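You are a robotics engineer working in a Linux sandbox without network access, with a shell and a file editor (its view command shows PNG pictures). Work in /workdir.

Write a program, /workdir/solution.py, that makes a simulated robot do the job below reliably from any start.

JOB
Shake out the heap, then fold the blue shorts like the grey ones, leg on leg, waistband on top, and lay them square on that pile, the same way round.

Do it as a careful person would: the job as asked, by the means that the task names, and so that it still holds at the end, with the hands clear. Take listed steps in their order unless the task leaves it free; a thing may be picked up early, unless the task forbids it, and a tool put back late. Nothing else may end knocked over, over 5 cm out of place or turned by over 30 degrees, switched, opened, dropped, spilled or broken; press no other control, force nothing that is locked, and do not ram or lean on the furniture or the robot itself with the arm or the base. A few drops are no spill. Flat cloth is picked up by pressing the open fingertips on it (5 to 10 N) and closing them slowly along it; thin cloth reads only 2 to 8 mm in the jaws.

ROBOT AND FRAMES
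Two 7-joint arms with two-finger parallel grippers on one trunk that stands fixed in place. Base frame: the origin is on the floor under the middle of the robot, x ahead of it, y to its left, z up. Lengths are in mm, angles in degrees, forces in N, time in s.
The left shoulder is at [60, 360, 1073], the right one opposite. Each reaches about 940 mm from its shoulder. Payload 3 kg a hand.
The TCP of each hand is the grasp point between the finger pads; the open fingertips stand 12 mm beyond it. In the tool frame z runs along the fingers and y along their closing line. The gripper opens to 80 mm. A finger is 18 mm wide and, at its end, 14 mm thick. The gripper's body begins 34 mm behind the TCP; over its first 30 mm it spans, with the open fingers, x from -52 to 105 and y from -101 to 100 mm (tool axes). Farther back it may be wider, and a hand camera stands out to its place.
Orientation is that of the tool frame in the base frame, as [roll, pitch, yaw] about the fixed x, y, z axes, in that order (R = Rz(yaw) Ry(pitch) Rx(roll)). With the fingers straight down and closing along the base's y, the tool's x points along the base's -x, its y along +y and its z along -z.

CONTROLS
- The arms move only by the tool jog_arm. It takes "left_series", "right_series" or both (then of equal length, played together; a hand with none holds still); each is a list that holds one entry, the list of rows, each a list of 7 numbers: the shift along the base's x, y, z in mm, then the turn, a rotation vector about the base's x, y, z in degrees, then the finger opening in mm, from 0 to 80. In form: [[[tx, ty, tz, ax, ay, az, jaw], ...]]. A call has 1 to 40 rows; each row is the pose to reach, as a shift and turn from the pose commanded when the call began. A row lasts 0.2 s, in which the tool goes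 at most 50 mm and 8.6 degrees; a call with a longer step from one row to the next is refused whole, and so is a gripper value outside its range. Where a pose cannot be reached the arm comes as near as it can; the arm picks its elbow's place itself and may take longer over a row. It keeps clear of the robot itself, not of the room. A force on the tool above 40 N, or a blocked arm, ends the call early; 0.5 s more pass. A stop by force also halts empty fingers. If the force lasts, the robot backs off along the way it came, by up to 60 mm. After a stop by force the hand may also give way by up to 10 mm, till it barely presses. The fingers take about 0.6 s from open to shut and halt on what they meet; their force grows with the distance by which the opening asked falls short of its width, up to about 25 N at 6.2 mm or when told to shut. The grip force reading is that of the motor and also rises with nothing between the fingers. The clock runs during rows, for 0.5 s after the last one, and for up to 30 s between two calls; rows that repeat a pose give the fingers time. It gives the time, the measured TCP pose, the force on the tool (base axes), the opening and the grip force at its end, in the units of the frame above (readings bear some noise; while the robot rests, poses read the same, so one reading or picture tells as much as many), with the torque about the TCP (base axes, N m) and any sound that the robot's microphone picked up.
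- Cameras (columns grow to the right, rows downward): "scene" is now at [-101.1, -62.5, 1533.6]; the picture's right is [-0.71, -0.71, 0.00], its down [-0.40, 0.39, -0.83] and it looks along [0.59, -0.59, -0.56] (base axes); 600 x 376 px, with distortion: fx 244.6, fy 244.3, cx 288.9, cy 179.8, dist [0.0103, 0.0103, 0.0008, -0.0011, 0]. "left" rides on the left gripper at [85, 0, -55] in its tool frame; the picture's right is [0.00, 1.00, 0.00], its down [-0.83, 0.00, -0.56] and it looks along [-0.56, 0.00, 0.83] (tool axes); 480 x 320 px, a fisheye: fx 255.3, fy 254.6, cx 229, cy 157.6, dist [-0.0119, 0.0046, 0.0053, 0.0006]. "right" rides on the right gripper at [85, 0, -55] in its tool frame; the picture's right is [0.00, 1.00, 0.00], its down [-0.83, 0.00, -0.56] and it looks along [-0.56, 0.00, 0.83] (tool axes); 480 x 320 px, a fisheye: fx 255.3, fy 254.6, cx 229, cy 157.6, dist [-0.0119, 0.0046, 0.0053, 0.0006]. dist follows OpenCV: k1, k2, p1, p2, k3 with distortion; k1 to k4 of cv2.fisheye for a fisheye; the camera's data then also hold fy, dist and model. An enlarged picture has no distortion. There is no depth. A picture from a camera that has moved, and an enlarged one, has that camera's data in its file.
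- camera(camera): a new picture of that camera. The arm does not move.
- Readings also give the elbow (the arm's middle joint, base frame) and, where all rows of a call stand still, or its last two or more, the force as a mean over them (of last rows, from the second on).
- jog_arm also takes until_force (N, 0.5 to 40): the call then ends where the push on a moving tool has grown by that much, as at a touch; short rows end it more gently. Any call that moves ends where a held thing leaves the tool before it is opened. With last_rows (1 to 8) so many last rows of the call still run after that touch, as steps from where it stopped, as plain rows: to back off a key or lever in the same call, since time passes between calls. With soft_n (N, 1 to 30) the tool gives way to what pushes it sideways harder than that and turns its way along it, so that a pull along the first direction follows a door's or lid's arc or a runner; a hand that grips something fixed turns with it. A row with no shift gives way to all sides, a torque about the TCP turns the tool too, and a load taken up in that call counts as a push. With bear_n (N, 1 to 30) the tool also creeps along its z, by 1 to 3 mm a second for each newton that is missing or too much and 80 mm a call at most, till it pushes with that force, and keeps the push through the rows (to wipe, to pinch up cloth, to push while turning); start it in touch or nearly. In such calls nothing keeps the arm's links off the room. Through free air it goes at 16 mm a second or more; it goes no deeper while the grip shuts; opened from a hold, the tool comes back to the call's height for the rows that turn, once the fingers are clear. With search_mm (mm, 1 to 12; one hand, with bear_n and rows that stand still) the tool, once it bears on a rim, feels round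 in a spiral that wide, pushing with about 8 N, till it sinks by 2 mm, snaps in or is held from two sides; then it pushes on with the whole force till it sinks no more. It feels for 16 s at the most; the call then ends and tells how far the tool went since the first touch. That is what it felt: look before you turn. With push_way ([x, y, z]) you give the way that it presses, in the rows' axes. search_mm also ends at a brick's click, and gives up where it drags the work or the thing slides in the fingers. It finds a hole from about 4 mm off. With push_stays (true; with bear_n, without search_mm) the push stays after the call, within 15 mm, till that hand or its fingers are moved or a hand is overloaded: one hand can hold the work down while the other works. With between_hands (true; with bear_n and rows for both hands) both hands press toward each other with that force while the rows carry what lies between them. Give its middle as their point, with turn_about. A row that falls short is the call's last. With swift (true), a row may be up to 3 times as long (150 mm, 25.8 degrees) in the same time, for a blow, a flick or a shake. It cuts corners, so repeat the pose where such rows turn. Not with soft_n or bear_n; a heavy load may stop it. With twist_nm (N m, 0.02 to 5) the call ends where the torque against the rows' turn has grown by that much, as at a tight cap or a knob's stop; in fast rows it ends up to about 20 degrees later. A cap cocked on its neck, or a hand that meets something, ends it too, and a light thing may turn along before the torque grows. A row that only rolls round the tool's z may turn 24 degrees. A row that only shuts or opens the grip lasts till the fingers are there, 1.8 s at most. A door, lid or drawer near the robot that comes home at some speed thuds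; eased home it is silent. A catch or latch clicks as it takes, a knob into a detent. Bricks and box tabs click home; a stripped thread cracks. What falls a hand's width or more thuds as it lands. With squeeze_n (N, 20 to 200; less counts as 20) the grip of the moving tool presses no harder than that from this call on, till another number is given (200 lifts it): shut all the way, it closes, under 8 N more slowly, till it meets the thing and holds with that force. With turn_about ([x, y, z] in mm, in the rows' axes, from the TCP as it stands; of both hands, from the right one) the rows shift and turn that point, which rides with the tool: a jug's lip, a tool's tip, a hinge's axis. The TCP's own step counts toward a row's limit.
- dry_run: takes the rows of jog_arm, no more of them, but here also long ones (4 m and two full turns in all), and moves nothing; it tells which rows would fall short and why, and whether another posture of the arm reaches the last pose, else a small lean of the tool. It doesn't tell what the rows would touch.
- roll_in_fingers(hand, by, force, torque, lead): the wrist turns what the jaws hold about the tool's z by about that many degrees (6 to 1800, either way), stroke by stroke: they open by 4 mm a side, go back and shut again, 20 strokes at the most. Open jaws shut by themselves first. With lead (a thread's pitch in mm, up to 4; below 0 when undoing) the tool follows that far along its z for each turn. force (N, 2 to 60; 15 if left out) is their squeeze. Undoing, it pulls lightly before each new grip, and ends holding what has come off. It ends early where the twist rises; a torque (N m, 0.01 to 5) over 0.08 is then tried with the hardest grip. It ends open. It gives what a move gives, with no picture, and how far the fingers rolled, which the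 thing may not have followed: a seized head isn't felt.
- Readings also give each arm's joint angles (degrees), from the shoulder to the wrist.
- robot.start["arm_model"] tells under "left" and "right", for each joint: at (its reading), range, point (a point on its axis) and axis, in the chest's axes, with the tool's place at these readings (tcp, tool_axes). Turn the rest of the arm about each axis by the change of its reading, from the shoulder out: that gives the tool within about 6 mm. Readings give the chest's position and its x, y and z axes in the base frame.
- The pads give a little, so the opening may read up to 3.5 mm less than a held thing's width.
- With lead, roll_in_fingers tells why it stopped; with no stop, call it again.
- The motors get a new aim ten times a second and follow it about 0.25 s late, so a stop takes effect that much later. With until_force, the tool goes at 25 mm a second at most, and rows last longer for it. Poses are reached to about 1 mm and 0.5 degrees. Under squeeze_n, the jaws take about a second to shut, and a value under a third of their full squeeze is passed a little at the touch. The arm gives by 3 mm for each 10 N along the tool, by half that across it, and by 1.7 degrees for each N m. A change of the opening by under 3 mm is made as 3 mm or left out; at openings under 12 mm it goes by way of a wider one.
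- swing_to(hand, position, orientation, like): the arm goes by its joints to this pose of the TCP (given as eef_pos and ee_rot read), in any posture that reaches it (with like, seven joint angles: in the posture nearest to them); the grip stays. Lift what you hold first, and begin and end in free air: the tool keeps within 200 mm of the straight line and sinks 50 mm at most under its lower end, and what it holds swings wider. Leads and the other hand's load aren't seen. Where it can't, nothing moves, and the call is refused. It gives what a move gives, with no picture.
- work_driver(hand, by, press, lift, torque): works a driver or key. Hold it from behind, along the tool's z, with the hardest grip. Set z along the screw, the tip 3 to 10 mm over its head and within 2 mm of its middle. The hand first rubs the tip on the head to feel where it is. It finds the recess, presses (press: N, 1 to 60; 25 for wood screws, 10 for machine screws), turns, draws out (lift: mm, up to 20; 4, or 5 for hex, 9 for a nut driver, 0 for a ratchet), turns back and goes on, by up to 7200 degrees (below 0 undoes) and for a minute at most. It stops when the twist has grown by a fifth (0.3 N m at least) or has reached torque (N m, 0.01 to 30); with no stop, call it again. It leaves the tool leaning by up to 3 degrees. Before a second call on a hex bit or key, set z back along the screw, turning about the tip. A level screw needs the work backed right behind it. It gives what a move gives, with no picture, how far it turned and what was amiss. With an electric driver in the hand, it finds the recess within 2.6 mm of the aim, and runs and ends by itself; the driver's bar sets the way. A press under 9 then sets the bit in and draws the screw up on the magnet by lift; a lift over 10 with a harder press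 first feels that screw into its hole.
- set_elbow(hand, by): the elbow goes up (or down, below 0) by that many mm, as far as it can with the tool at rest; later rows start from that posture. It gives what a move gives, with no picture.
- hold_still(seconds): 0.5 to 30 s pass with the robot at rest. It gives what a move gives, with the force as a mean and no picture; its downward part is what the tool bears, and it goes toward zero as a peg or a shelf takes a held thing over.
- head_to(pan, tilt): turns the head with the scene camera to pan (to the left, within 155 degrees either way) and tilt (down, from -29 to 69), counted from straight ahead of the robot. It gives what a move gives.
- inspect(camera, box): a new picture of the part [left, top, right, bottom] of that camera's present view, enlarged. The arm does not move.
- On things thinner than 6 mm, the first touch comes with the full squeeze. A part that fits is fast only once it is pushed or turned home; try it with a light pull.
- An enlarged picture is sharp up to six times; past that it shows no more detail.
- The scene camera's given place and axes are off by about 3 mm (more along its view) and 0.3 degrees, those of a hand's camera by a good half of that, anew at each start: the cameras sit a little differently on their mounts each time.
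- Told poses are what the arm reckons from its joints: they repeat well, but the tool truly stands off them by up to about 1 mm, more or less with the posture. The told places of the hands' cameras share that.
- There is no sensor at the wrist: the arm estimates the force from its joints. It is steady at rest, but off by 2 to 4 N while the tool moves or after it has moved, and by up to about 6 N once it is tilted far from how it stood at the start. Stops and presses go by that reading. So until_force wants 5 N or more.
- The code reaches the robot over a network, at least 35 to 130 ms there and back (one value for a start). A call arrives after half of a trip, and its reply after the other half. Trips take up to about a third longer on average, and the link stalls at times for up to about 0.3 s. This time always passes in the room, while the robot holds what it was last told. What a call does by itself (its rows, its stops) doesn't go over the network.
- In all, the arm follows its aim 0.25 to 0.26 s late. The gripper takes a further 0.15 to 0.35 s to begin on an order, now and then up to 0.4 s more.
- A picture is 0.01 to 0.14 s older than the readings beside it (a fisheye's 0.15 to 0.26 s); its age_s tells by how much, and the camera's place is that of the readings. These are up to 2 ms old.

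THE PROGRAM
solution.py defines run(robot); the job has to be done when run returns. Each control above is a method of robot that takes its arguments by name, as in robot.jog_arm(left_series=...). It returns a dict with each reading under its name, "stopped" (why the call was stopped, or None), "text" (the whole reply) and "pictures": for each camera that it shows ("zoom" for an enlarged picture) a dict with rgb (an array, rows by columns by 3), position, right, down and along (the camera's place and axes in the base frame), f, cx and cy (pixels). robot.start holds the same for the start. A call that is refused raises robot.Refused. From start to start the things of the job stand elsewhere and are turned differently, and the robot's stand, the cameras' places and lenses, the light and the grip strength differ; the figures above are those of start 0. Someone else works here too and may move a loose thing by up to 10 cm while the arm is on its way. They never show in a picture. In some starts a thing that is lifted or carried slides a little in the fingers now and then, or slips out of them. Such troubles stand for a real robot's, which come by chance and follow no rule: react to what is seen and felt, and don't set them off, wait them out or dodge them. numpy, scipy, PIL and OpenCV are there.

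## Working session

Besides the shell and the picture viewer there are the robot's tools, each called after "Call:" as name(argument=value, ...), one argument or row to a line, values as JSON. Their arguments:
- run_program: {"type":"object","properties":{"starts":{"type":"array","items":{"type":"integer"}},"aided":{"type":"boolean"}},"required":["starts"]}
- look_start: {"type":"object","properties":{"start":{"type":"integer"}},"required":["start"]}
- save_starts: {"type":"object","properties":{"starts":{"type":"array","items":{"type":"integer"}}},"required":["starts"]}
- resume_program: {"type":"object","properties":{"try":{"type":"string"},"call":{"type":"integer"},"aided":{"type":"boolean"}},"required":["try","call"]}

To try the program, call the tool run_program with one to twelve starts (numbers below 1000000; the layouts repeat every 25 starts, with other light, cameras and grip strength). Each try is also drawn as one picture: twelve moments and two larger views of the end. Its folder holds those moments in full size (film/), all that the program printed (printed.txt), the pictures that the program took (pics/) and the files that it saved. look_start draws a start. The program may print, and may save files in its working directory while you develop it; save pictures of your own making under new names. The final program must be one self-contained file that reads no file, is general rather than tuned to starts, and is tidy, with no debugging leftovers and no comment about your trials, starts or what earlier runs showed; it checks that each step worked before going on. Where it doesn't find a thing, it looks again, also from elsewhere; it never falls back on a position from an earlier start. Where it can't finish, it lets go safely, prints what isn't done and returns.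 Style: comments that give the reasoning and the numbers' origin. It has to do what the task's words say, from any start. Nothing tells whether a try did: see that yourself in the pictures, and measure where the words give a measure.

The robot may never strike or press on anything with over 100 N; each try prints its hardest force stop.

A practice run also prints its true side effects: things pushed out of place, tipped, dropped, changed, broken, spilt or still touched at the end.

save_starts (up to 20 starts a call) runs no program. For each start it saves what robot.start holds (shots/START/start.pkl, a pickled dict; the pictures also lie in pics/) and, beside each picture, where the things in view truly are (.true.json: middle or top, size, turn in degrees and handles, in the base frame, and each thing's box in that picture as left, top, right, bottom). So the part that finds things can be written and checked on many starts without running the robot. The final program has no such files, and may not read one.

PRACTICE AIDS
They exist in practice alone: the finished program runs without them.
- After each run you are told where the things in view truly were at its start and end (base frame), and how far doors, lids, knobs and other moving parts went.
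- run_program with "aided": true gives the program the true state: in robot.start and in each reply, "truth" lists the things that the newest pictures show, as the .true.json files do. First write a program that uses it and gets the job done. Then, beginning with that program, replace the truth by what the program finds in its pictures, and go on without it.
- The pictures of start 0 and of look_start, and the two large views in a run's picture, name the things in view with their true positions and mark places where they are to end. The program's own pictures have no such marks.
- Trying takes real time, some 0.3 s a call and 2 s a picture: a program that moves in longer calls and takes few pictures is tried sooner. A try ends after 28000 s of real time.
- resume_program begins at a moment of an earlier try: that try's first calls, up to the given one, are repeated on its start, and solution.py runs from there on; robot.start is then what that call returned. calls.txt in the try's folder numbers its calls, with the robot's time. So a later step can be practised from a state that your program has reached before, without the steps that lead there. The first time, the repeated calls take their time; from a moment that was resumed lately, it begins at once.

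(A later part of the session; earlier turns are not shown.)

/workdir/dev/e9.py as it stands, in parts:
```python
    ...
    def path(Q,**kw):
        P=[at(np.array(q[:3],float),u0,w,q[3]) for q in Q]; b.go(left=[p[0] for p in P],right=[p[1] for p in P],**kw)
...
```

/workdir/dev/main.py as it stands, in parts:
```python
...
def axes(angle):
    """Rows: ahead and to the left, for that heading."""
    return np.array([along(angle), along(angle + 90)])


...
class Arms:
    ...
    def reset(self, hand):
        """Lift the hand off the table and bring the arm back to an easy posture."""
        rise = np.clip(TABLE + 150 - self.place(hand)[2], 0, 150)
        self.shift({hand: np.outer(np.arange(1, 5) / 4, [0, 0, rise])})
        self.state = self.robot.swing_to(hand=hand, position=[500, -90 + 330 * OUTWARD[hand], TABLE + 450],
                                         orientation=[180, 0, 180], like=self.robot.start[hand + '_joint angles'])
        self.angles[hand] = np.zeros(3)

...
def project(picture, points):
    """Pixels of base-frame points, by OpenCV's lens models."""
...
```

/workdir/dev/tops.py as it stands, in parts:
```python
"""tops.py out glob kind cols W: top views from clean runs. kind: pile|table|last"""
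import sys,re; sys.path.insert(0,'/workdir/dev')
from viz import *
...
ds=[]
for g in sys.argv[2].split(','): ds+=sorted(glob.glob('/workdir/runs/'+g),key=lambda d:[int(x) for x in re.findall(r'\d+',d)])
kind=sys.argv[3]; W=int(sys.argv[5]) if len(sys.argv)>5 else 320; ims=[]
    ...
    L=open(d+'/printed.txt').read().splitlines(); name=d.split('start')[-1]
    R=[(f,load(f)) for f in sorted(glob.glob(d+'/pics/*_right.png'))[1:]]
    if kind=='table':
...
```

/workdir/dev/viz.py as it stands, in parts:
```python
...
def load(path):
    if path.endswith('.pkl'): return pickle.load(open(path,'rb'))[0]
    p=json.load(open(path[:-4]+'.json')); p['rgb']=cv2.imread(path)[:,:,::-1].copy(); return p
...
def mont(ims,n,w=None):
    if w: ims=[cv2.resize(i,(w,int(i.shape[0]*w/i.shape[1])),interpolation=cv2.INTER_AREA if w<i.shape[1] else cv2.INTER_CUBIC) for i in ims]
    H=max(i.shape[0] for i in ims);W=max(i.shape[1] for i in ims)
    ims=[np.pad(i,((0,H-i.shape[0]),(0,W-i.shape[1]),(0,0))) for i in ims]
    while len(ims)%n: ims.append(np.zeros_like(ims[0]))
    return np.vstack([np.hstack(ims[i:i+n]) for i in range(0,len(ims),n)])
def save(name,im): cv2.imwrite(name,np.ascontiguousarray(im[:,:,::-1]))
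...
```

Call:
run_program(
  starts=[49,50,51,52,53,54,55,56,57,58,59,60],
)

```text
start 49: the program ran to its end; ended at 305 s after 127 calls; force stops 0; side effects: none; picture: runs/033_start49/film.png
truly, at the start (base frame, mm): blue shorts middle [632.0, -355.0, 778.0], its own corners (two of the hem, then the upper outer ends) [[583.0, -344.0, 746.0], [589.0, -461.0, 746.0], [697.0, -476.0, 748.0], [724.0, -326.0, 748.0]], the middle of its top edge [652.0, -431.0, 746.0], 18% lying open; folded grey shorts middle [637.0, -783.0, 769.0], turned -94.0 degrees
truly, at the end (base frame, mm): blue shorts middle [623.0, -779.0, 786.0], its own corners (two of the hem, then the upper outer ends) [[671.0, -957.0, 778.0], [654.0, -926.0, 778.0], [752.0, -830.0, 812.0], [769.0, -837.0, 781.0]], the middle of its top edge [793.0, -663.0, 777.0], 31% lying open; folded grey shorts middle [637.0, -783.0, 769.0], turned -94.0 degrees; folded grey shorts middle [631.0, -788.0, 753.0], turned -97.0 degrees
hanging from one hand: 535 mm long
hanging from one hand: 705 mm long
two corners held: 641 mm apart, hanging 423 mm deep, 282 mm wide at the bottom, lowest 29 mm off the middle
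far edge: 350 mm wide, bulging by 10 mm
waistband held: 332 mm between the hands
laid out: the waistband is 366 mm wide
the upper leg ends 63 mm short of the waistband: drawing it back
folded waistband: 166 mm wide
folded: length +2 mm, width -6 mm off the grey ones, 0 cm2 bare
folded shorts at [ 622.8 -119.4   31.5], pile at [ 635.7 -772.4   -5. ]
on the pile: edges out by [  1.  12.  10. -12.] mm (near, right, far, left), 0 cm2 of the pile bare, 0 cm2 of it out of place
done: the shorts lie folded on the pile

start 50: the program ran to its end; ended at 347 s after 138 calls; force stops 0; side effects: none; picture: runs/033_start50/film.png
truly, at the start (base frame, mm): blue shorts middle [632.0, -355.0, 778.0], its own corners (two of the hem, then the upper outer ends) [[583.0, -344.0, 746.0], [589.0, -461.0, 746.0], [697.0, -476.0, 748.0], [724.0, -326.0, 748.0]], the middle of its top edge [652.0, -431.0, 746.0], 18% lying open; folded grey shorts middle [623.0, -720.0, 769.0], turned -83.0 degrees; folded grey shorts middle [619.0, -727.0, 753.0], turned -86.0 degrees
truly, at the end (base frame, mm): blue shorts middle [609.0, -709.0, 787.0], its own corners (two of the hem, then the upper outer ends) [[699.0, -865.0, 784.0], [679.0, -840.0, 796.0], [759.0, -736.0, 794.0], [766.0, -721.0, 776.0]], the middle of its top edge [744.0, -572.0, 793.0], 31% lying open; folded grey shorts middle [623.0, -720.0, 769.0], turned -83.0 degrees; folded grey shorts middle [619.0, -727.0, 753.0], turned -86.0 degrees
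hanging from one hand: 535 mm long
hanging from one hand: 705 mm long
two corners held: 607 mm apart, hanging 438 mm deep, 303 mm wide at the bottom, lowest -30 mm off the middle
far edge: 350 mm wide, bulging by 6 mm
waistband held: 332 mm between the hands
laid out: the waistband is 360 mm wide
the upper leg ends 63 mm short of the waistband: drawing it back
the upper leg ends 79 mm short of the waistband: drawing it back
folded waistband: 152 mm wide
folded: length -4 mm, width +0 mm off the grey ones, 0 cm2 bare
folded shorts at [ 617.6 -110.8   29.5], pile at [ 622.4 -707.7    5.8]
on the pile: edges out by [-6.  1.  1. -4.] mm (near, right, far, left), 0 cm2 of the pile bare, 0 cm2 of it out of place
done: the shorts lie folded on the pile

start 51: the program ran to its end; ended at 1642 s after 663 calls; force stops 0; side effects: none; picture: runs/033_start51/film.png
truly, at the start (base frame, mm): blue shorts middle [632.0, -355.0, 778.0], its own corners (two of the hem, then the upper outer ends) [[583.0, -344.0, 746.0], [589.0, -461.0, 746.0], [697.0, -476.0, 748.0], [724.0, -326.0, 748.0]], the middle of its top edge [652.0, -431.0, 746.0], 18% lying open; folded grey shorts middle [621.0, -724.0, 769.0], turned -96.0 degrees; folded grey shorts middle [615.0, -730.0, 753.0], turned -99.0 degrees
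truly, at the end (base frame, mm): blue shorts middle [612.0, -706.0, 787.0], its own corners (two of the hem, then the upper outer ends) [[660.0, -902.0, 786.0], [712.0, -812.0, 778.0], [737.0, -768.0, 804.0], [761.0, -757.0, 781.0]], the middle of its top edge [764.0, -601.0, 790.0], 32% lying open; folded grey shorts middle [621.0, -725.0, 769.0], turned -96.0 degrees; folded grey shorts middle [615.0, -730.0, 753.0], turned -99.0 degrees
 mm apart, hanging 399 mm deep, 309 mm wide at the bottom, lowest -200 mm off the middle
far edge: 354 mm wide, bulging by 13 mm
trouble: the right hand has lost the cloth
hanging from one hand: 483 mm long
hanging from one hand: 651 mm long
two corners held: 616 mm apart, hanging 417 mm deep, 393 mm wide at the bottom, lowest -189 mm off the middle
far edge: 354 mm wide, bulging by 30 mm
waistband held: 337 mm between the hands
far edge: 371 mm wide, bulging by 1 mm
trouble: the far edge is only 371 mm wide
hanging from one hand: 535 mm long
hanging from one hand: 618 mm long
two corners held: 508 mm apart, hanging 396 mm deep, 210 mm wide at the bottom, lowest -46 mm off the middle
hanging from one hand: 621 mm long
hanging from one hand: 696 mm long
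two corners held: 665 mm apart, hanging 303 mm deep, 333 mm wide at the bottom, lowest -6 mm off the middle
hanging from one hand: 705 mm long
hanging from one hand: 705 mm long
two corners held: 629 mm apart, hanging 351 mm deep, 237 mm wide at the bottom, lowest 148 mm off the middle
two corners held: 645 mm apart, hanging 465 mm deep, 399 mm wide at the bottom, lowest -124 mm off the middle
far edge: 362 mm wide, bulging by 7 mm
waistband held: 345 mm between the hands
laid out: the waistband is 370 mm wide
the upper leg ends 69 mm short of the waistband: drawing it back
the upper leg ends 65 mm short of the waistband: drawing it back
folded waistband: 156 mm wide
folded: length -9 mm, width -0 mm off the grey ones, 0 cm2 bare
folded shorts at [ 607.4 -108.2   26.9], pile at [ 624.  -713.4   -7.6]
on the pile: edges out by [ 0.  6.  3. 13.] mm (near, right, far, left), 0 cm2 of the pile bare, 0 cm2 of it out of place
trouble: the shorts do not lie square on the pile
hanging from one hand: 345 mm long
hanging from one hand: 696 mm long
two corners held: 659 mm apart, hanging 390 mm deep, 357 mm wide at the bottom, lowest -129 mm off the middle
far edge: 368 mm wide, bulging by 5 mm
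waistband held: 351 mm between the hands
laid out: the waistband is 372 mm wide
the upper leg ends 56 mm short of the waistband: drawing it back
the upper leg ends 66 mm short of the waistband: drawing it back
folded waistband: 158 mm wide
folded: length -7 mm, width +2 mm off the grey ones, 0 cm2 bare
folded shorts at [ 612.8 -111.    26.7], pile at [ 624.3 -713.1   -7.4]
on the pile: edges out by [4. 9. 1. 0.] mm (near, right, far, left), 0 cm2 of the pile bare, 0 cm2 of it out of place
done: the shorts lie folded on the pile

start 52: the program ran to its end; ended at 1347 s after 535 calls; force stops 0; side effects: none; picture: runs/033_start52/film.png
truly, at the start (base frame, mm): blue shorts middle [632.0, -355.0, 778.0], its own corners (two of the hem, then the upper outer ends) [[583.0, -344.0, 746.0], [589.0, -461.0, 746.0], [697.0, -476.0, 748.0], [724.0, -326.0, 748.0]], the middle of its top edge [652.0, -431.0, 746.0], 18% lying open
truly, at the end (base frame, mm): blue shorts middle [616.0, -785.0, 789.0], its own corners (two of the hem, then the upper outer ends) [[718.0, -899.0, 781.0], [712.0, -932.0, 799.0], [765.0, -795.0, 793.0], [743.0, -822.0, 780.0]], the middle of its top edge [729.0, -638.0, 805.0], 28% lying open; folded grey shorts middle [629.0, -801.0, 769.0], turned -81.0 degrees; folded grey shorts middle [624.0, -807.0, 753.0], turned -84.0 degrees
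om one hand: 279 mm long
hanging from one hand: 504 mm long
hanging from one hand: 579 mm long
two corners held: 514 mm apart, hanging 414 mm deep, 243 mm wide at the bottom, lowest -173 mm off the middle
hanging from one hand: 576 mm long
hanging from one hand: 672 mm long
two corners held: 619 mm apart, hanging 405 mm deep, 354 mm wide at the bottom, lowest 54 mm off the middle
far edge: 348 mm wide, bulging by 2 mm
waistband held: 330 mm between the hands
laid out: the waistband is 353 mm wide
the upper leg ends 56 mm short of the waistband: drawing it back
folded waistband: 146 mm wide
folded: length -7 mm, width -36 mm off the grey ones, 0 cm2 bare
trouble: the folded shorts do not have the pile's size and shape
hanging from one hand: 390 mm long
hanging from one hand: 603 mm long
two corners held: 606 mm apart, hanging 276 mm deep, 321 mm wide at the bottom, lowest 53 mm off the middle
trouble: the right hand has lost the cloth
hanging from one hand: 348 mm long
hanging from one hand: 597 mm long
two corners held: 559 mm apart, hanging 219 mm deep, 387 mm wide at the bottom, lowest 73 mm off the middle
hanging from one hand: 624 mm long
hanging from one hand: 705 mm long
two corners held: 594 mm apart, hanging 375 mm deep, 240 mm wide at the bottom, lowest 130 mm off the middle
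two corners held: 649 mm apart, hanging 438 mm deep, 375 mm wide at the bottom, lowest -92 mm off the middle
far edge: 354 mm wide, bulging by 7 mm
waistband held: 341 mm between the hands
laid out: the waistband is 366 mm wide
folded waistband: 142 mm wide
folded: length -10 mm, width -30 mm off the grey ones, 0 cm2 bare
trouble: the folded shorts do not have the pile's size and shape
hanging from one hand: 333 mm long
hanging from one hand: 648 mm long
two corners held: 574 mm apart, hanging 420 mm deep, 195 mm wide at the bottom, lowest -246 mm off the middle
two corners held: 695 mm apart, hanging 450 mm deep, 375 mm wide at the bottom, lowest 28 mm off the middle
far edge: 364 mm wide, bulging by 7 mm
waistband held: 346 mm between the hands
laid out: the waistband is 370 mm wide
the upper leg ends 74 mm short of the waistband: drawing it back
folded waistband: 156 mm wide
folded: length -11 mm, width -10 mm off the grey ones, 0 cm2 bare
folded shorts at [ 611.2 -114.6   28.6], pile at [ 622.7 -788.2    7.9]
on the pile: edges out by [ -9. -12.  -4.  -3.] mm (near, right, far, left), 0 cm2 of the pile bare, 0 cm2 of it out of place
done: the shorts lie folded on the pile

start 53: the program ran to its end; ended at 328 s after 131 calls; force stops 0; side effects: none; picture: runs/033_start53/film.png
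truly, at the start (base frame, mm): blue shorts middle [632.0, -355.0, 778.0], its own corners (two of the hem, then the upper outer ends) [[583.0, -344.0, 746.0], [589.0, -461.0, 746.0], [697.0, -476.0, 748.0], [724.0, -326.0, 748.0]], the middle of its top edge [652.0, -431.0, 746.0], 18% lying open; folded grey shorts middle [632.0, -714.0, 769.0], turned -91.0 degrees; folded grey shorts middle [627.0, -720.0, 753.0], turned -93.0 degrees
truly, at the end (base frame, mm): blue shorts middle [618.0, -709.0, 787.0], its own corners (two of the hem, then the upper outer ends) [[704.0, -877.0, 791.0], [698.0, -849.0, 781.0], [751.0, -773.0, 800.0], [750.0, -751.0, 783.0]], the middle of its top edge [765.0, -596.0, 792.0], 30% lying open; folded grey shorts middle [632.0, -714.0, 769.0], turned -91.0 degrees; folded grey shorts middle [627.0, -720.0, 753.0], turned -93.0 degrees
hanging from one hand: 535 mm long
hanging from one hand: 705 mm long
two corners held: 621 mm apart, hanging 411 mm deep, 282 mm wide at the bottom, lowest -128 mm off the middle
far edge: 360 mm wide, bulging by 3 mm
waistband held: 335 mm between the hands
laid out: the waistband is 366 mm wide
the upper leg ends 54 mm short of the waistband: drawing it back
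the upper leg ends 60 mm short of the waistband: drawing it back
folded waistband: 170 mm wide
folded: length -11 mm, width -10 mm off the grey ones, 0 cm2 bare
folded shorts at [ 609.4 -102.1   32.1], pile at [ 631.2 -701.4   -2.2]
on the pile: edges out by [ -7.   2.  -7. -14.] mm (near, right, far, left), 0 cm2 of the pile bare, 0 cm2 of it out of place
done: the shorts lie folded on the pile

start 54: the program ran to its end; ended at 1434 s after 557 calls; force stops 0; side effects: none; picture: runs/033_start54/film.png
truly, at the start (base frame, mm): blue shorts middle [632.0, -355.0, 778.0], its own corners (two of the hem, then the upper outer ends) [[583.0, -344.0, 746.0], [589.0, -461.0, 746.0], [697.0, -476.0, 748.0], [724.0, -326.0, 748.0]], the middle of its top edge [652.0, -431.0, 746.0], 18% lying open; folded grey shorts middle [655.0, -696.0, 769.0], turned -91.0 degrees; folded grey shorts middle [649.0, -702.0, 753.0], turned -94.0 degrees
truly, at the end (base frame, mm): blue shorts middle [650.0, -676.0, 787.0], its own corners (two of the hem, then the upper outer ends) [[737.0, -836.0, 775.0], [725.0, -805.0, 790.0], [781.0, -722.0, 802.0], [792.0, -719.0, 782.0]], the middle of its top edge [790.0, -560.0, 798.0], 29% lying open; folded grey shorts middle [655.0, -696.0, 769.0], turned -91.0 degrees; folded grey shorts middle [649.0, -702.0, 753.0], turned -94.0 degrees
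d: 564 mm long
two corners held: 614 mm apart, hanging 393 mm deep, 216 mm wide at the bottom, lowest -127 mm off the middle
two corners held: 698 mm apart, hanging 465 mm deep, 360 mm wide at the bottom, lowest 6 mm off the middle
far edge: 356 mm wide, bulging by 0 mm
trouble: the cloth at [759. -58.] is out of the left hand's reach
hanging from one hand: 468 mm long
hanging from one hand: 705 mm long
two corners held: 633 mm apart, hanging 231 mm deep, 477 mm wide at the bottom, lowest -93 mm off the middle
hanging from one hand: 696 mm long
hanging from one hand: 627 mm long
two corners held: 620 mm apart, hanging 384 mm deep, 369 mm wide at the bottom, lowest -53 mm off the middle
far edge: 354 mm wide, bulging by 11 mm
waistband held: 391 mm between the hands
far edge: 470 mm wide, bulging by 18 mm
two corners held: 543 mm apart, hanging 411 mm deep, 108 mm wide at the bottom, lowest -97 mm off the middle
two corners held: 534 mm apart, hanging 411 mm deep, 171 mm wide at the bottom, lowest -52 mm off the middle
trouble: the waistband does not come out straight
hanging from one hand: 535 mm long
trouble: stopped in row 18 (right hand): the held thing left the tool; the commanded pose is now the measured one
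hanging from one hand: 399 mm long
hanging from one hand: 702 mm long
two corners held: 681 mm apart, hanging 405 mm deep, 333 mm wide at the bottom, lowest 83 mm off the middle
far edge: 358 mm wide, bulging by 2 mm
waistband held: 341 mm between the hands
laid out: the waistband is 362 mm wide
folded waistband: 160 mm wide
folded: length -17 mm, width -23 mm off the grey ones, 0 cm2 bare
trouble: the folded shorts do not have the pile's size and shape
hanging from one hand: 535 mm long
hanging from one hand: 705 mm long
trouble: the right hand has lost the cloth
hanging from one hand: 535 mm long
hanging from one hand: 705 mm long
two corners held: 681 mm apart, hanging 354 mm deep, 384 mm wide at the bottom, lowest -17 mm off the middle
far edge: 358 mm wide, bulging by 4 mm
waistband held: 344 mm between the hands
laid out: the waistband is 364 mm wide
the upper leg ends 62 mm short of the waistband: drawing it back
folded waistband: 156 mm wide
folded: length -21 mm, width +4 mm off the grey ones, 0 cm2 bare
folded shorts at [ 613.9 -113.8   30.8], pile at [ 654.4 -682.9   -1.5]
on the pile: edges out by [-12.  -9.  -4.  -3.] mm (near, right, far, left), 0 cm2 of the pile bare, 0 cm2 of it out of place
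done: the shorts lie folded on the pile

start 55: the program ran to its end; ended at 1551 s after 623 calls; force stops 0; side effects: none; picture: runs/033_start55/film.png
truly, at the start (base frame, mm): blue shorts middle [632.0, -355.0, 778.0], its own corners (two of the hem, then the upper outer ends) [[583.0, -344.0, 746.0], [589.0, -461.0, 746.0], [697.0, -476.0, 748.0], [724.0, -326.0, 748.0]], the middle of its top edge [652.0, -431.0, 746.0], 18% lying open
truly, at the end (base frame, mm): blue shorts middle [624.0, -767.0, 786.0], its own corners (two of the hem, then the upper outer ends) [[749.0, -855.0, 780.0], [666.0, -966.0, 781.0], [758.0, -849.0, 795.0], [698.0, -871.0, 804.0]], the middle of its top edge [779.0, -698.0, 803.0], 32% lying open; folded grey shorts middle [629.0, -800.0, 769.0], turned -100.0 degrees; folded grey shorts middle [623.0, -805.0, 753.0], turned -103.0 degrees
 wide at the bottom, lowest -63 mm off the middle
far edge: 353 mm wide, bulging by 16 mm
waistband held: 343 mm between the hands
laid out: the waistband is 370 mm wide
the upper leg ends 63 mm short of the waistband: drawing it back
folded waistband: 152 mm wide
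folded: length -4 mm, width -28 mm off the grey ones, 0 cm2 bare
trouble: the folded shorts do not have the pile's size and shape
hanging from one hand: 369 mm long
hanging from one hand: 654 mm long
two corners held: 598 mm apart, hanging 396 mm deep, 300 mm wide at the bottom, lowest -99 mm off the middle
far edge: 482 mm wide, bulging by 29 mm
two corners held: 651 mm apart, hanging 462 mm deep, 231 mm wide at the bottom, lowest -174 mm off the middle
two corners held: 650 mm apart, hanging 468 mm deep, 420 mm wide at the bottom, lowest 57 mm off the middle
far edge: 378 mm wide, bulging by 9 mm
waistband held: 355 mm between the hands
laid out: the waistband is 380 mm wide
the upper leg ends 65 mm short of the waistband: drawing it back
folded waistband: 158 mm wide
folded: length -3 mm, width -17 mm off the grey ones, 0 cm2 bare
folded shorts at [605.8 -99.1  29.2], pile at [ 629.3 -784.8  -11.3]
on the pile: edges out by [-11.   2.  15. -12.] mm (near, right, far, left), 0 cm2 of the pile bare, 0 cm2 of it out of place
trouble: the shorts do not lie square on the pile
hanging from one hand: 535 mm long
hanging from one hand: 702 mm long
trouble: the right hand has lost the cloth
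hanging from one hand: 240 mm long
hanging from one hand: 555 mm long
hanging from one hand: 648 mm long
two corners held: 636 mm apart, hanging 315 mm deep, 381 mm wide at the bottom, lowest 173 mm off the middle
hanging from one hand: 669 mm long
hanging from one hand: 705 mm long
two corners held: 662 mm apart, hanging 387 mm deep, 363 mm wide at the bottom, lowest -43 mm off the middle
far edge: 374 mm wide, bulging by 8 mm
waistband held: 345 mm between the hands
laid out: the waistband is 374 mm wide
the upper leg ends 74 mm short of the waistband: drawing it back
the upper leg ends 70 mm short of the waistband: drawing it back
folded waistband: 156 mm wide
folded: length -0 mm, width +12 mm off the grey ones, 0 cm2 bare
folded shorts at [605.3 -97.6  31.5], pile at [ 629.5 -784.7  -10.9]
on the pile: edges out by [-4. -4. -2. 22.] mm (near, right, far, left), 0 cm2 of the pile bare, 0 cm2 of it out of place
trouble: the shorts do not lie square on the pile
not done: the shorts are not laid square on the pile

start 56: the program ran to its end; ended at 463 s after 192 calls; force stops 0; side effects: none; picture: runs/033_start56/film.png
truly, at the start (base frame, mm): blue shorts middle [632.0, -355.0, 778.0], its own corners (two of the hem, then the upper outer ends) [[583.0, -344.0, 746.0], [589.0, -461.0, 746.0], [697.0, -476.0, 748.0], [724.0, -326.0, 748.0]], the middle of its top edge [652.0, -431.0, 746.0], 18% lying open; folded grey shorts middle [608.0, -795.0, 769.0], turned -75.0 degrees; folded grey shorts middle [604.0, -802.0, 753.0], turned -78.0 degrees
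truly, at the end (base frame, mm): blue shorts middle [584.0, -787.0, 787.0], its own corners (two of the hem, then the upper outer ends) [[695.0, -922.0, 790.0], [679.0, -909.0, 778.0], [729.0, -795.0, 814.0], [748.0, -790.0, 784.0]], the middle of its top edge [708.0, -627.0, 792.0], 31% lying open; folded grey shorts middle [608.0, -796.0, 769.0], turned -75.0 degrees; folded grey shorts middle [604.0, -803.0, 753.0], turned -78.0 degrees
hanging from one hand: 535 mm long
hanging from one hand: 705 mm long
two corners held: 616 mm apart, hanging 480 mm deep, 333 mm wide at the bottom, lowest 40 mm off the middle
far edge: 364 mm wide, bulging by 3 mm
trouble: the right hand has lost the cloth
hanging from one hand: 456 mm long
hanging from one hand: 663 mm long
two corners held: 626 mm apart, hanging 360 mm deep, 243 mm wide at the bottom, lowest 127 mm off the middle
two corners held: 634 mm apart, hanging 495 mm deep, 408 mm wide at the bottom, lowest -177 mm off the middle
far edge: 368 mm wide, bulging by 3 mm
waistband held: 347 mm between the hands
laid out: the waistband is 370 mm wide
folded waistband: 162 mm wide
folded: length +5 mm, width -14 mm off the grey ones, 0 cm2 bare
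folded shorts at [622.4 -90.3  33.1], pile at [ 604.8 -780.4   14.1]
on the pile: edges out by [  9.  -7.  -1. -11.] mm (near, right, far, left), 0 cm2 of the pile bare, 0 cm2 of it out of place
done: the shorts lie folded on the pile

start 57: the program ran to its end; ended at 316 s after 136 calls; force stops 0; side effects: none; picture: runs/033_start57/film.png
truly, at the start (base frame, mm): blue shorts middle [632.0, -355.0, 778.0], its own corners (two of the hem, then the upper outer ends) [[583.0, -344.0, 746.0], [589.0, -461.0, 746.0], [697.0, -476.0, 748.0], [724.0, -326.0, 748.0]], the middle of its top edge [652.0, -431.0, 746.0], 18% lying open
truly, at the end (base frame, mm): blue shorts middle [671.0, -700.0, 787.0], its own corners (two of the hem, then the upper outer ends) [[798.0, -829.0, 784.0], [771.0, -821.0, 779.0], [824.0, -730.0, 798.0], [824.0, -712.0, 788.0]], the middle of its top edge [794.0, -555.0, 795.0], 31% lying open; folded grey shorts middle [690.0, -704.0, 769.0], turned -76.0 degrees; folded grey shorts middle [686.0, -711.0, 753.0], turned -79.0 degrees
hanging from one hand: 535 mm long
hanging from one hand: 705 mm long
two corners held: 589 mm apart, hanging 501 mm deep, 333 mm wide at the bottom, lowest 56 mm off the middle
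far edge: 358 mm wide, bulging by 2 mm
waistband held: 335 mm between the hands
laid out: the waistband is 364 mm wide
the upper leg ends 68 mm short of the waistband: drawing it back
the upper leg ends 74 mm short of the waistband: drawing it back
folded waistband: 152 mm wide
folded: length +9 mm, width -16 mm off the grey ones, 0 cm2 bare
folded shorts at [ 609.6 -104.6   30.6], pile at [ 683.9 -696.3   12.3]
on the pile: edges out by [  2.  -4.  -1. -14.] mm (near, right, far, left), 0 cm2 of the pile bare, 0 cm2 of it out of place
done: the shorts lie folded on the pile

start 58: the program ran to its end; ended at 284 s after 115 calls; force stops 0; side effects: none; picture: runs/033_start58/film.png
truly, at the start (base frame, mm): blue shorts middle [632.0, -355.0, 778.0], its own corners (two of the hem, then the upper outer ends) [[583.0, -344.0, 746.0], [589.0, -461.0, 746.0], [697.0, -476.0, 748.0], [724.0, -326.0, 748.0]], the middle of its top edge [652.0, -431.0, 746.0], 18% lying open; folded grey shorts middle [612.0, -718.0, 769.0], turned -77.0 degrees; folded grey shorts middle [608.0, -725.0, 753.0], turned -80.0 degrees
truly, at the end (base frame, mm): blue shorts middle [597.0, -709.0, 787.0], its own corners (two of the hem, then the upper outer ends) [[699.0, -850.0, 777.0], [716.0, -805.0, 784.0], [741.0, -753.0, 791.0], [750.0, -707.0, 779.0]], the middle of its top edge [723.0, -577.0, 798.0], 30% lying open; folded grey shorts middle [612.0, -718.0, 769.0], turned -77.0 degrees; folded grey shorts middle [608.0, -725.0, 753.0], turned -80.0 degrees
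hanging from one hand: 535 mm long
hanging from one hand: 705 mm long
two corners held: 626 mm apart, hanging 420 mm deep, 285 mm wide at the bottom, lowest 33 mm off the middle
far edge: 360 mm wide, bulging by 6 mm
waistband held: 340 mm between the hands
laid out: the waistband is 372 mm wide
folded waistband: 150 mm wide
folded: length -1 mm, width -8 mm off the grey ones, 0 cm2 bare
folded shorts at [ 617.2 -108.5   30.1], pile at [ 611.4 -706.7   12. ]
on the pile: edges out by [-6. -6.  2. -8.] mm (near, right, far, left), 0 cm2 of the pile bare, 0 cm2 of it out of place
done: the shorts lie folded on the pile

start 59: the program ran to its end; ended at 311 s after 130 calls; force stops 0; side effects: none; picture: runs/033_start59/film.png
truly, at the start (base frame, mm): blue shorts middle [632.0, -355.0, 778.0], its own corners (two of the hem, then the upper outer ends) [[583.0, -344.0, 746.0], [589.0, -461.0, 746.0], [697.0, -476.0, 748.0], [724.0, -326.0, 748.0]], the middle of its top edge [652.0, -431.0, 746.0], 18% lying open; folded grey shorts middle [610.0, -813.0, 769.0], turned -76.0 degrees
truly, at the end (base frame, mm): blue shorts middle [592.0, -792.0, 787.0], its own corners (two of the hem, then the upper outer ends) [[711.0, -940.0, 774.0], [691.0, -901.0, 779.0], [729.0, -785.0, 806.0], [745.0, -792.0, 782.0]], the middle of its top edge [703.0, -624.0, 787.0], 31% lying open; folded grey shorts middle [610.0, -813.0, 769.0], turned -76.0 degrees; folded grey shorts middle [606.0, -820.0, 753.0], turned -79.0 degrees
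hanging from one hand: 535 mm long
hanging from one hand: 705 mm long
two corners held: 677 mm apart, hanging 405 mm deep, 291 mm wide at the bottom, lowest -21 mm off the middle
far edge: 348 mm wide, bulging by 6 mm
waistband held: 328 mm between the hands
laid out: the waistband is 360 mm wide
the upper leg ends 66 mm short of the waistband: drawing it back
folded waistband: 158 mm wide
folded: length -6 mm, width +5 mm off the grey ones, 0 cm2 bare
folded shorts at [ 620.6 -117.5   28.5], pile at [ 604.3 -801.6   12.6]
on the pile: edges out by [-2. -5. -2.  9.] mm (near, right, far, left), 0 cm2 of the pile bare, 0 cm2 of it out of place
done: the shorts lie folded on the pile

start 60: the program ran to its end; ended at 548 s after 220 calls; force stops 0; side effects: none; picture: runs/033_start60/film.png
truly, at the start (base frame, mm): blue shorts middle [632.0, -355.0, 778.0], its own corners (two of the hem, then the upper outer ends) [[583.0, -344.0, 746.0], [589.0, -461.0, 746.0], [697.0, -476.0, 748.0], [724.0, -326.0, 748.0]], the middle of its top edge [652.0, -431.0, 746.0], 18% lying open
truly, at the end (base frame, mm): blue shorts middle [635.0, -809.0, 787.0], its own corners (two of the hem, then the upper outer ends) [[705.0, -978.0, 776.0], [737.0, -924.0, 786.0], [745.0, -888.0, 803.0], [778.0, -854.0, 775.0]], the middle of its top edge [789.0, -723.0, 797.0], 31% lying open; folded grey shorts middle [637.0, -826.0, 769.0], turned -90.0 degrees; folded grey shorts middle [631.0, -832.0, 753.0], turned -93.0 degrees
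hanging from one hand: 535 mm long
hanging from one hand: 675 mm long
two corners held: 595 mm apart, hanging 270 mm deep, 435 mm wide at the bottom, lowest 33 mm off the middle
hanging from one hand: 690 mm long
hanging from one hand: 693 mm long
two corners held: 610 mm apart, hanging 195 mm deep, 444 mm wide at the bottom, lowest 146 mm off the middle
hanging from one hand: 705 mm long
hanging from one hand: 705 mm long
two corners held: 651 mm apart, hanging 435 mm deep, 327 mm wide at the bottom, lowest -165 mm off the middle
far edge: 358 mm wide, bulging by 0 mm
waistband held: 335 mm between the hands
laid out: the waistband is 364 mm wide
the upper leg ends 74 mm short of the waistband: drawing it back
the upper leg ends 66 mm short of the waistband: drawing it back
folded waistband: 150 mm wide
folded: length -5 mm, width -14 mm off the grey ones, 0 cm2 bare
folded shorts at [ 614.3 -106.    28.2], pile at [ 636.8 -814.1   -1.5]
on the pile: edges out by [-11.  -3.  12.  -3.] mm (near, right, far, left), 0 cm2 of the pile bare, 1 cm2 of it out of place
done: the shorts lie folded on the pile
```

```bash
cd /workdir; cmp solution.py dev/main33.py && echo same; for s in 51 52 54 55; do echo "== $s"; grep -vE "hanging from one|two corners held" runs/033_start$s/printed.txt | cut -c1-130; done
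```

```text
same
== 51
far edge: 346 mm wide, bulging by 1 mm
waistband held: 329 mm between the hands
laid out: the waistband is 364 mm wide
the upper leg ends 78 mm short of the waistband: drawing it back
folded waistband: 166 mm wide
trouble: the left arm fell short of [ 649. -140.  781.  -90.    4.   17.]
far edge: 354 mm wide, bulging by 13 mm
trouble: the right hand has lost the cloth
far edge: 354 mm wide, bulging by 30 mm
waistband held: 337 mm between the hands
far edge: 371 mm wide, bulging by 1 mm
trouble: the far edge is only 371 mm wide
far edge: 362 mm wide, bulging by 7 mm
waistband held: 345 mm between the hands
laid out: the waistband is 370 mm wide
the upper leg ends 69 mm short of the waistband: drawing it back
the upper leg ends 65 mm short of the waistband: drawing it back
folded waistband: 156 mm wide
folded: length -9 mm, width -0 mm off the grey ones, 0 cm2 bare
folded shorts at [ 607.4 -108.2   26.9], pile at [ 624.  -713.4   -7.6]
on the pile: edges out by [ 0.  6.  3. 13.] mm (near, right, far, left), 0 cm2 of the pile bare, 0 cm2 of it out of place
trouble: the shorts do not lie square on the pile
far edge: 368 mm wide, bulging by 5 mm
waistband held: 351 mm between the hands
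laid out: the waistband is 372 mm wide
the upper leg ends 56 mm short of the waistband: drawing it back
the upper leg ends 66 mm short of the waistband: drawing it back
folded waistband: 158 mm wide
folded: length -7 mm, width +2 mm off the grey ones, 0 cm2 bare
folded shorts at [ 612.8 -111.    26.7], pile at [ 624.3 -713.1   -7.4]
on the pile: edges out by [4. 9. 1. 0.] mm (near, right, far, left), 0 cm2 of the pile bare, 0 cm2 of it out of place
done: the shorts lie folded on the pile
== 52
trouble: stopped in row 19 (right hand): the held thing left the tool; the commanded pose is now the measured one
far edge: 348 mm wide, bulging by 2 mm
waistband held: 330 mm between the hands
laid out: the waistband is 353 mm wide
the upper leg ends 56 mm short of the waistband: drawing it back
folded waistband: 146 mm wide
folded: length -7 mm, width -36 mm off the grey ones, 0 cm2 bare
trouble: the folded shorts do not have the pile's size and shape
trouble: the right hand has lost the cloth
far edge: 354 mm wide, bulging by 7 mm
waistband held: 341 mm between the hands
laid out: the waistband is 366 mm wide
folded waistband: 142 mm wide
folded: length -10 mm, width -30 mm off the grey ones, 0 cm2 bare
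trouble: the folded shorts do not have the pile's size and shape
far edge: 364 mm wide, bulging by 7 mm
waistband held: 346 mm between the hands
laid out: the waistband is 370 mm wide
the upper leg ends 74 mm short of the waistband: drawing it back
folded waistband: 156 mm wide
folded: length -11 mm, width -10 mm off the grey ones, 0 cm2 bare
folded shorts at [ 611.2 -114.6   28.6], pile at [ 622.7 -788.2    7.9]
on the pile: edges out by [ -9. -12.  -4.  -3.] mm (near, right, far, left), 0 cm2 of the pile bare, 0 cm2 of it out of place
done: the shorts lie folded on the pile
== 54
far edge: 356 mm wide, bulging by 0 mm
trouble: the cloth at [759. -58.] is out of the left hand's reach
far edge: 354 mm wide, bulging by 11 mm
waistband held: 391 mm between the hands
far edge: 470 mm wide, bulging by 18 mm
trouble: the waistband does not come out straight
trouble: stopped in row 18 (right hand): the held thing left the tool; the commanded pose is now the measured one
far edge: 358 mm wide, bulging by 2 mm
waistband held: 341 mm between the hands
laid out: the waistband is 362 mm wide
folded waistband: 160 mm wide
folded: length -17 mm, width -23 mm off the grey ones, 0 cm2 bare
trouble: the folded shorts do not have the pile's size and shape
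trouble: the right hand has lost the cloth
far edge: 358 mm wide, bulging by 4 mm
waistband held: 344 mm between the hands
laid out: the waistband is 364 mm wide
the upper leg ends 62 mm short of the waistband: drawing it back
folded waistband: 156 mm wide
folded: length -21 mm, width +4 mm off the grey ones, 0 cm2 bare
folded shorts at [ 613.9 -113.8   30.8], pile at [ 654.4 -682.9   -1.5]
on the pile: edges out by [-12.  -9.  -4.  -3.] mm (near, right, far, left), 0 cm2 of the pile bare, 0 cm2 of it out of place
done: the shorts lie folded on the pile
== 55
far edge: 368 mm wide, bulging by 0 mm
waistband held: 350 mm between the hands
laid out: the waistband is 376 mm wide
the upper leg ends 38 mm short of the waistband: drawing it back
folded waistband: 152 mm wide
folded: length -1 mm, width -27 mm off the grey ones, 0 cm2 bare
trouble: the folded shorts do not have the pile's size and shape
far edge: 353 mm wide, bulging by 16 mm
waistband held: 343 mm between the hands
laid out: the waistband is 370 mm wide
the upper leg ends 63 mm short of the waistband: drawing it back
folded waistband: 152 mm wide
folded: length -4 mm, width -28 mm off the grey ones, 0 cm2 bare
trouble: the folded shorts do not have the pile's size and shape
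far edge: 482 mm wide, bulging by 29 mm
far edge: 378 mm wide, bulging by 9 mm
waistband held: 355 mm between the hands
laid out: the waistband is 380 mm wide
the upper leg ends 65 mm short of the waistband: drawing it back
folded waistband: 158 mm wide
folded: length -3 mm, width -17 mm off the grey ones, 0 cm2 bare
folded shorts at [605.8 -99.1  29.2], pile at [ 629.3 -784.8  -11.3]
on the pile: edges out by [-11.   2.  15. -12.] mm (near, right, far, left), 0 cm2 of the pile bare, 0 cm2 of it out of place
trouble: the shorts do not lie square on the pile
trouble: the right hand has lost the cloth
far edge: 374 mm wide, bulging by 8 mm
waistband held: 345 mm between the hands
laid out: the waistband is 374 mm wide
the upper leg ends 74 mm short of the waistband: drawing it back
the upper leg ends 70 mm short of the waistband: drawing it back
folded waistband: 156 mm wide
folded: length -0 mm, width +12 mm off the grey ones, 0 cm2 bare
folded shorts at [605.3 -97.6  31.5], pile at [ 629.5 -784.7  -10.9]
on the pile: edges out by [-4. -4. -2. 22.] mm (near, right, far, left), 0 cm2 of the pile bare, 0 cm2 of it out of place
trouble: the shorts do not lie square on the pile
not done: the shorts are not laid square on the pile
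```

```bash
cd /workdir; cat > dev/ends.py <<'E'
"""ends.py out glob cols W: last hand-camera picture of each try, in the pile's frame, with the pile's edges"""
import sys,re; sys.path.insert(0,'/workdir/dev')
from viz import *
import main
ds=[]
for g in sys.argv[2].split(','): ds+=sorted(glob.glob('/workdir/runs/'+g),key=lambda d:[int(x) for x in re.findall(r'\d+',d)])
W=int(sys.argv[4]); H=220; ims=[]
num=lambda s:np.array([float(x) for x in s[s.rindex('[')+1:s.rindex(']')].split()])
for d in ds:
    L=open(d+'/printed.txt').read().splitlines(); P=[l for l in L if 'pile at' in l]
    if not P: continue
    pile=num(P[-1]); R=[load(f) for f in sorted(glob.glob(d+'/pics/*_right.png'))[1:]]
    p=[p for p in R if np.linalg.norm(np.array(p['position'][:2])-pile[:2])<4][-1]
    U,V=np.meshgrid(np.linspace(H,-H,W),np.linspace(H,-H,W)-12,indexing='ij')
    xy=np.stack([U,V],-1)@main.axes(pile[2])+pile[:2]
    uv=project(p,np.dstack([xy,np.full_like(U,785)])).astype(np.float32); o=cv2.remap(p['rgb'],uv[...,0],uv[...,1],cv2.INTER_CUBIC)
    px=lambda u,v:(int((H-12-v)*W/2/H),int((H-u)*W/2/H))
    cv2.rectangle(o,px(137,144),px(-137,-168),(255,0,0),1)
    S=[l for l in L if l.startswith('on the pile')]
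    cv2.putText(o,d.split('start')[-1]+' '+(S[-1][S[-1].index('['):S[-1].index(']')+1] if S else '')+' '+L[-1][:8],(2,W-6),0,.5,(255,255,255),1,cv2.LINE_AA); ims.append(o)
save(sys.argv[1],mont(ims,int(sys.argv[3])))
E
python3 dev/ends.py v1.png '033*' 4 420; python3 dev/tops.py v2.png '033*' table 6 290
```

```text
(no output)
```

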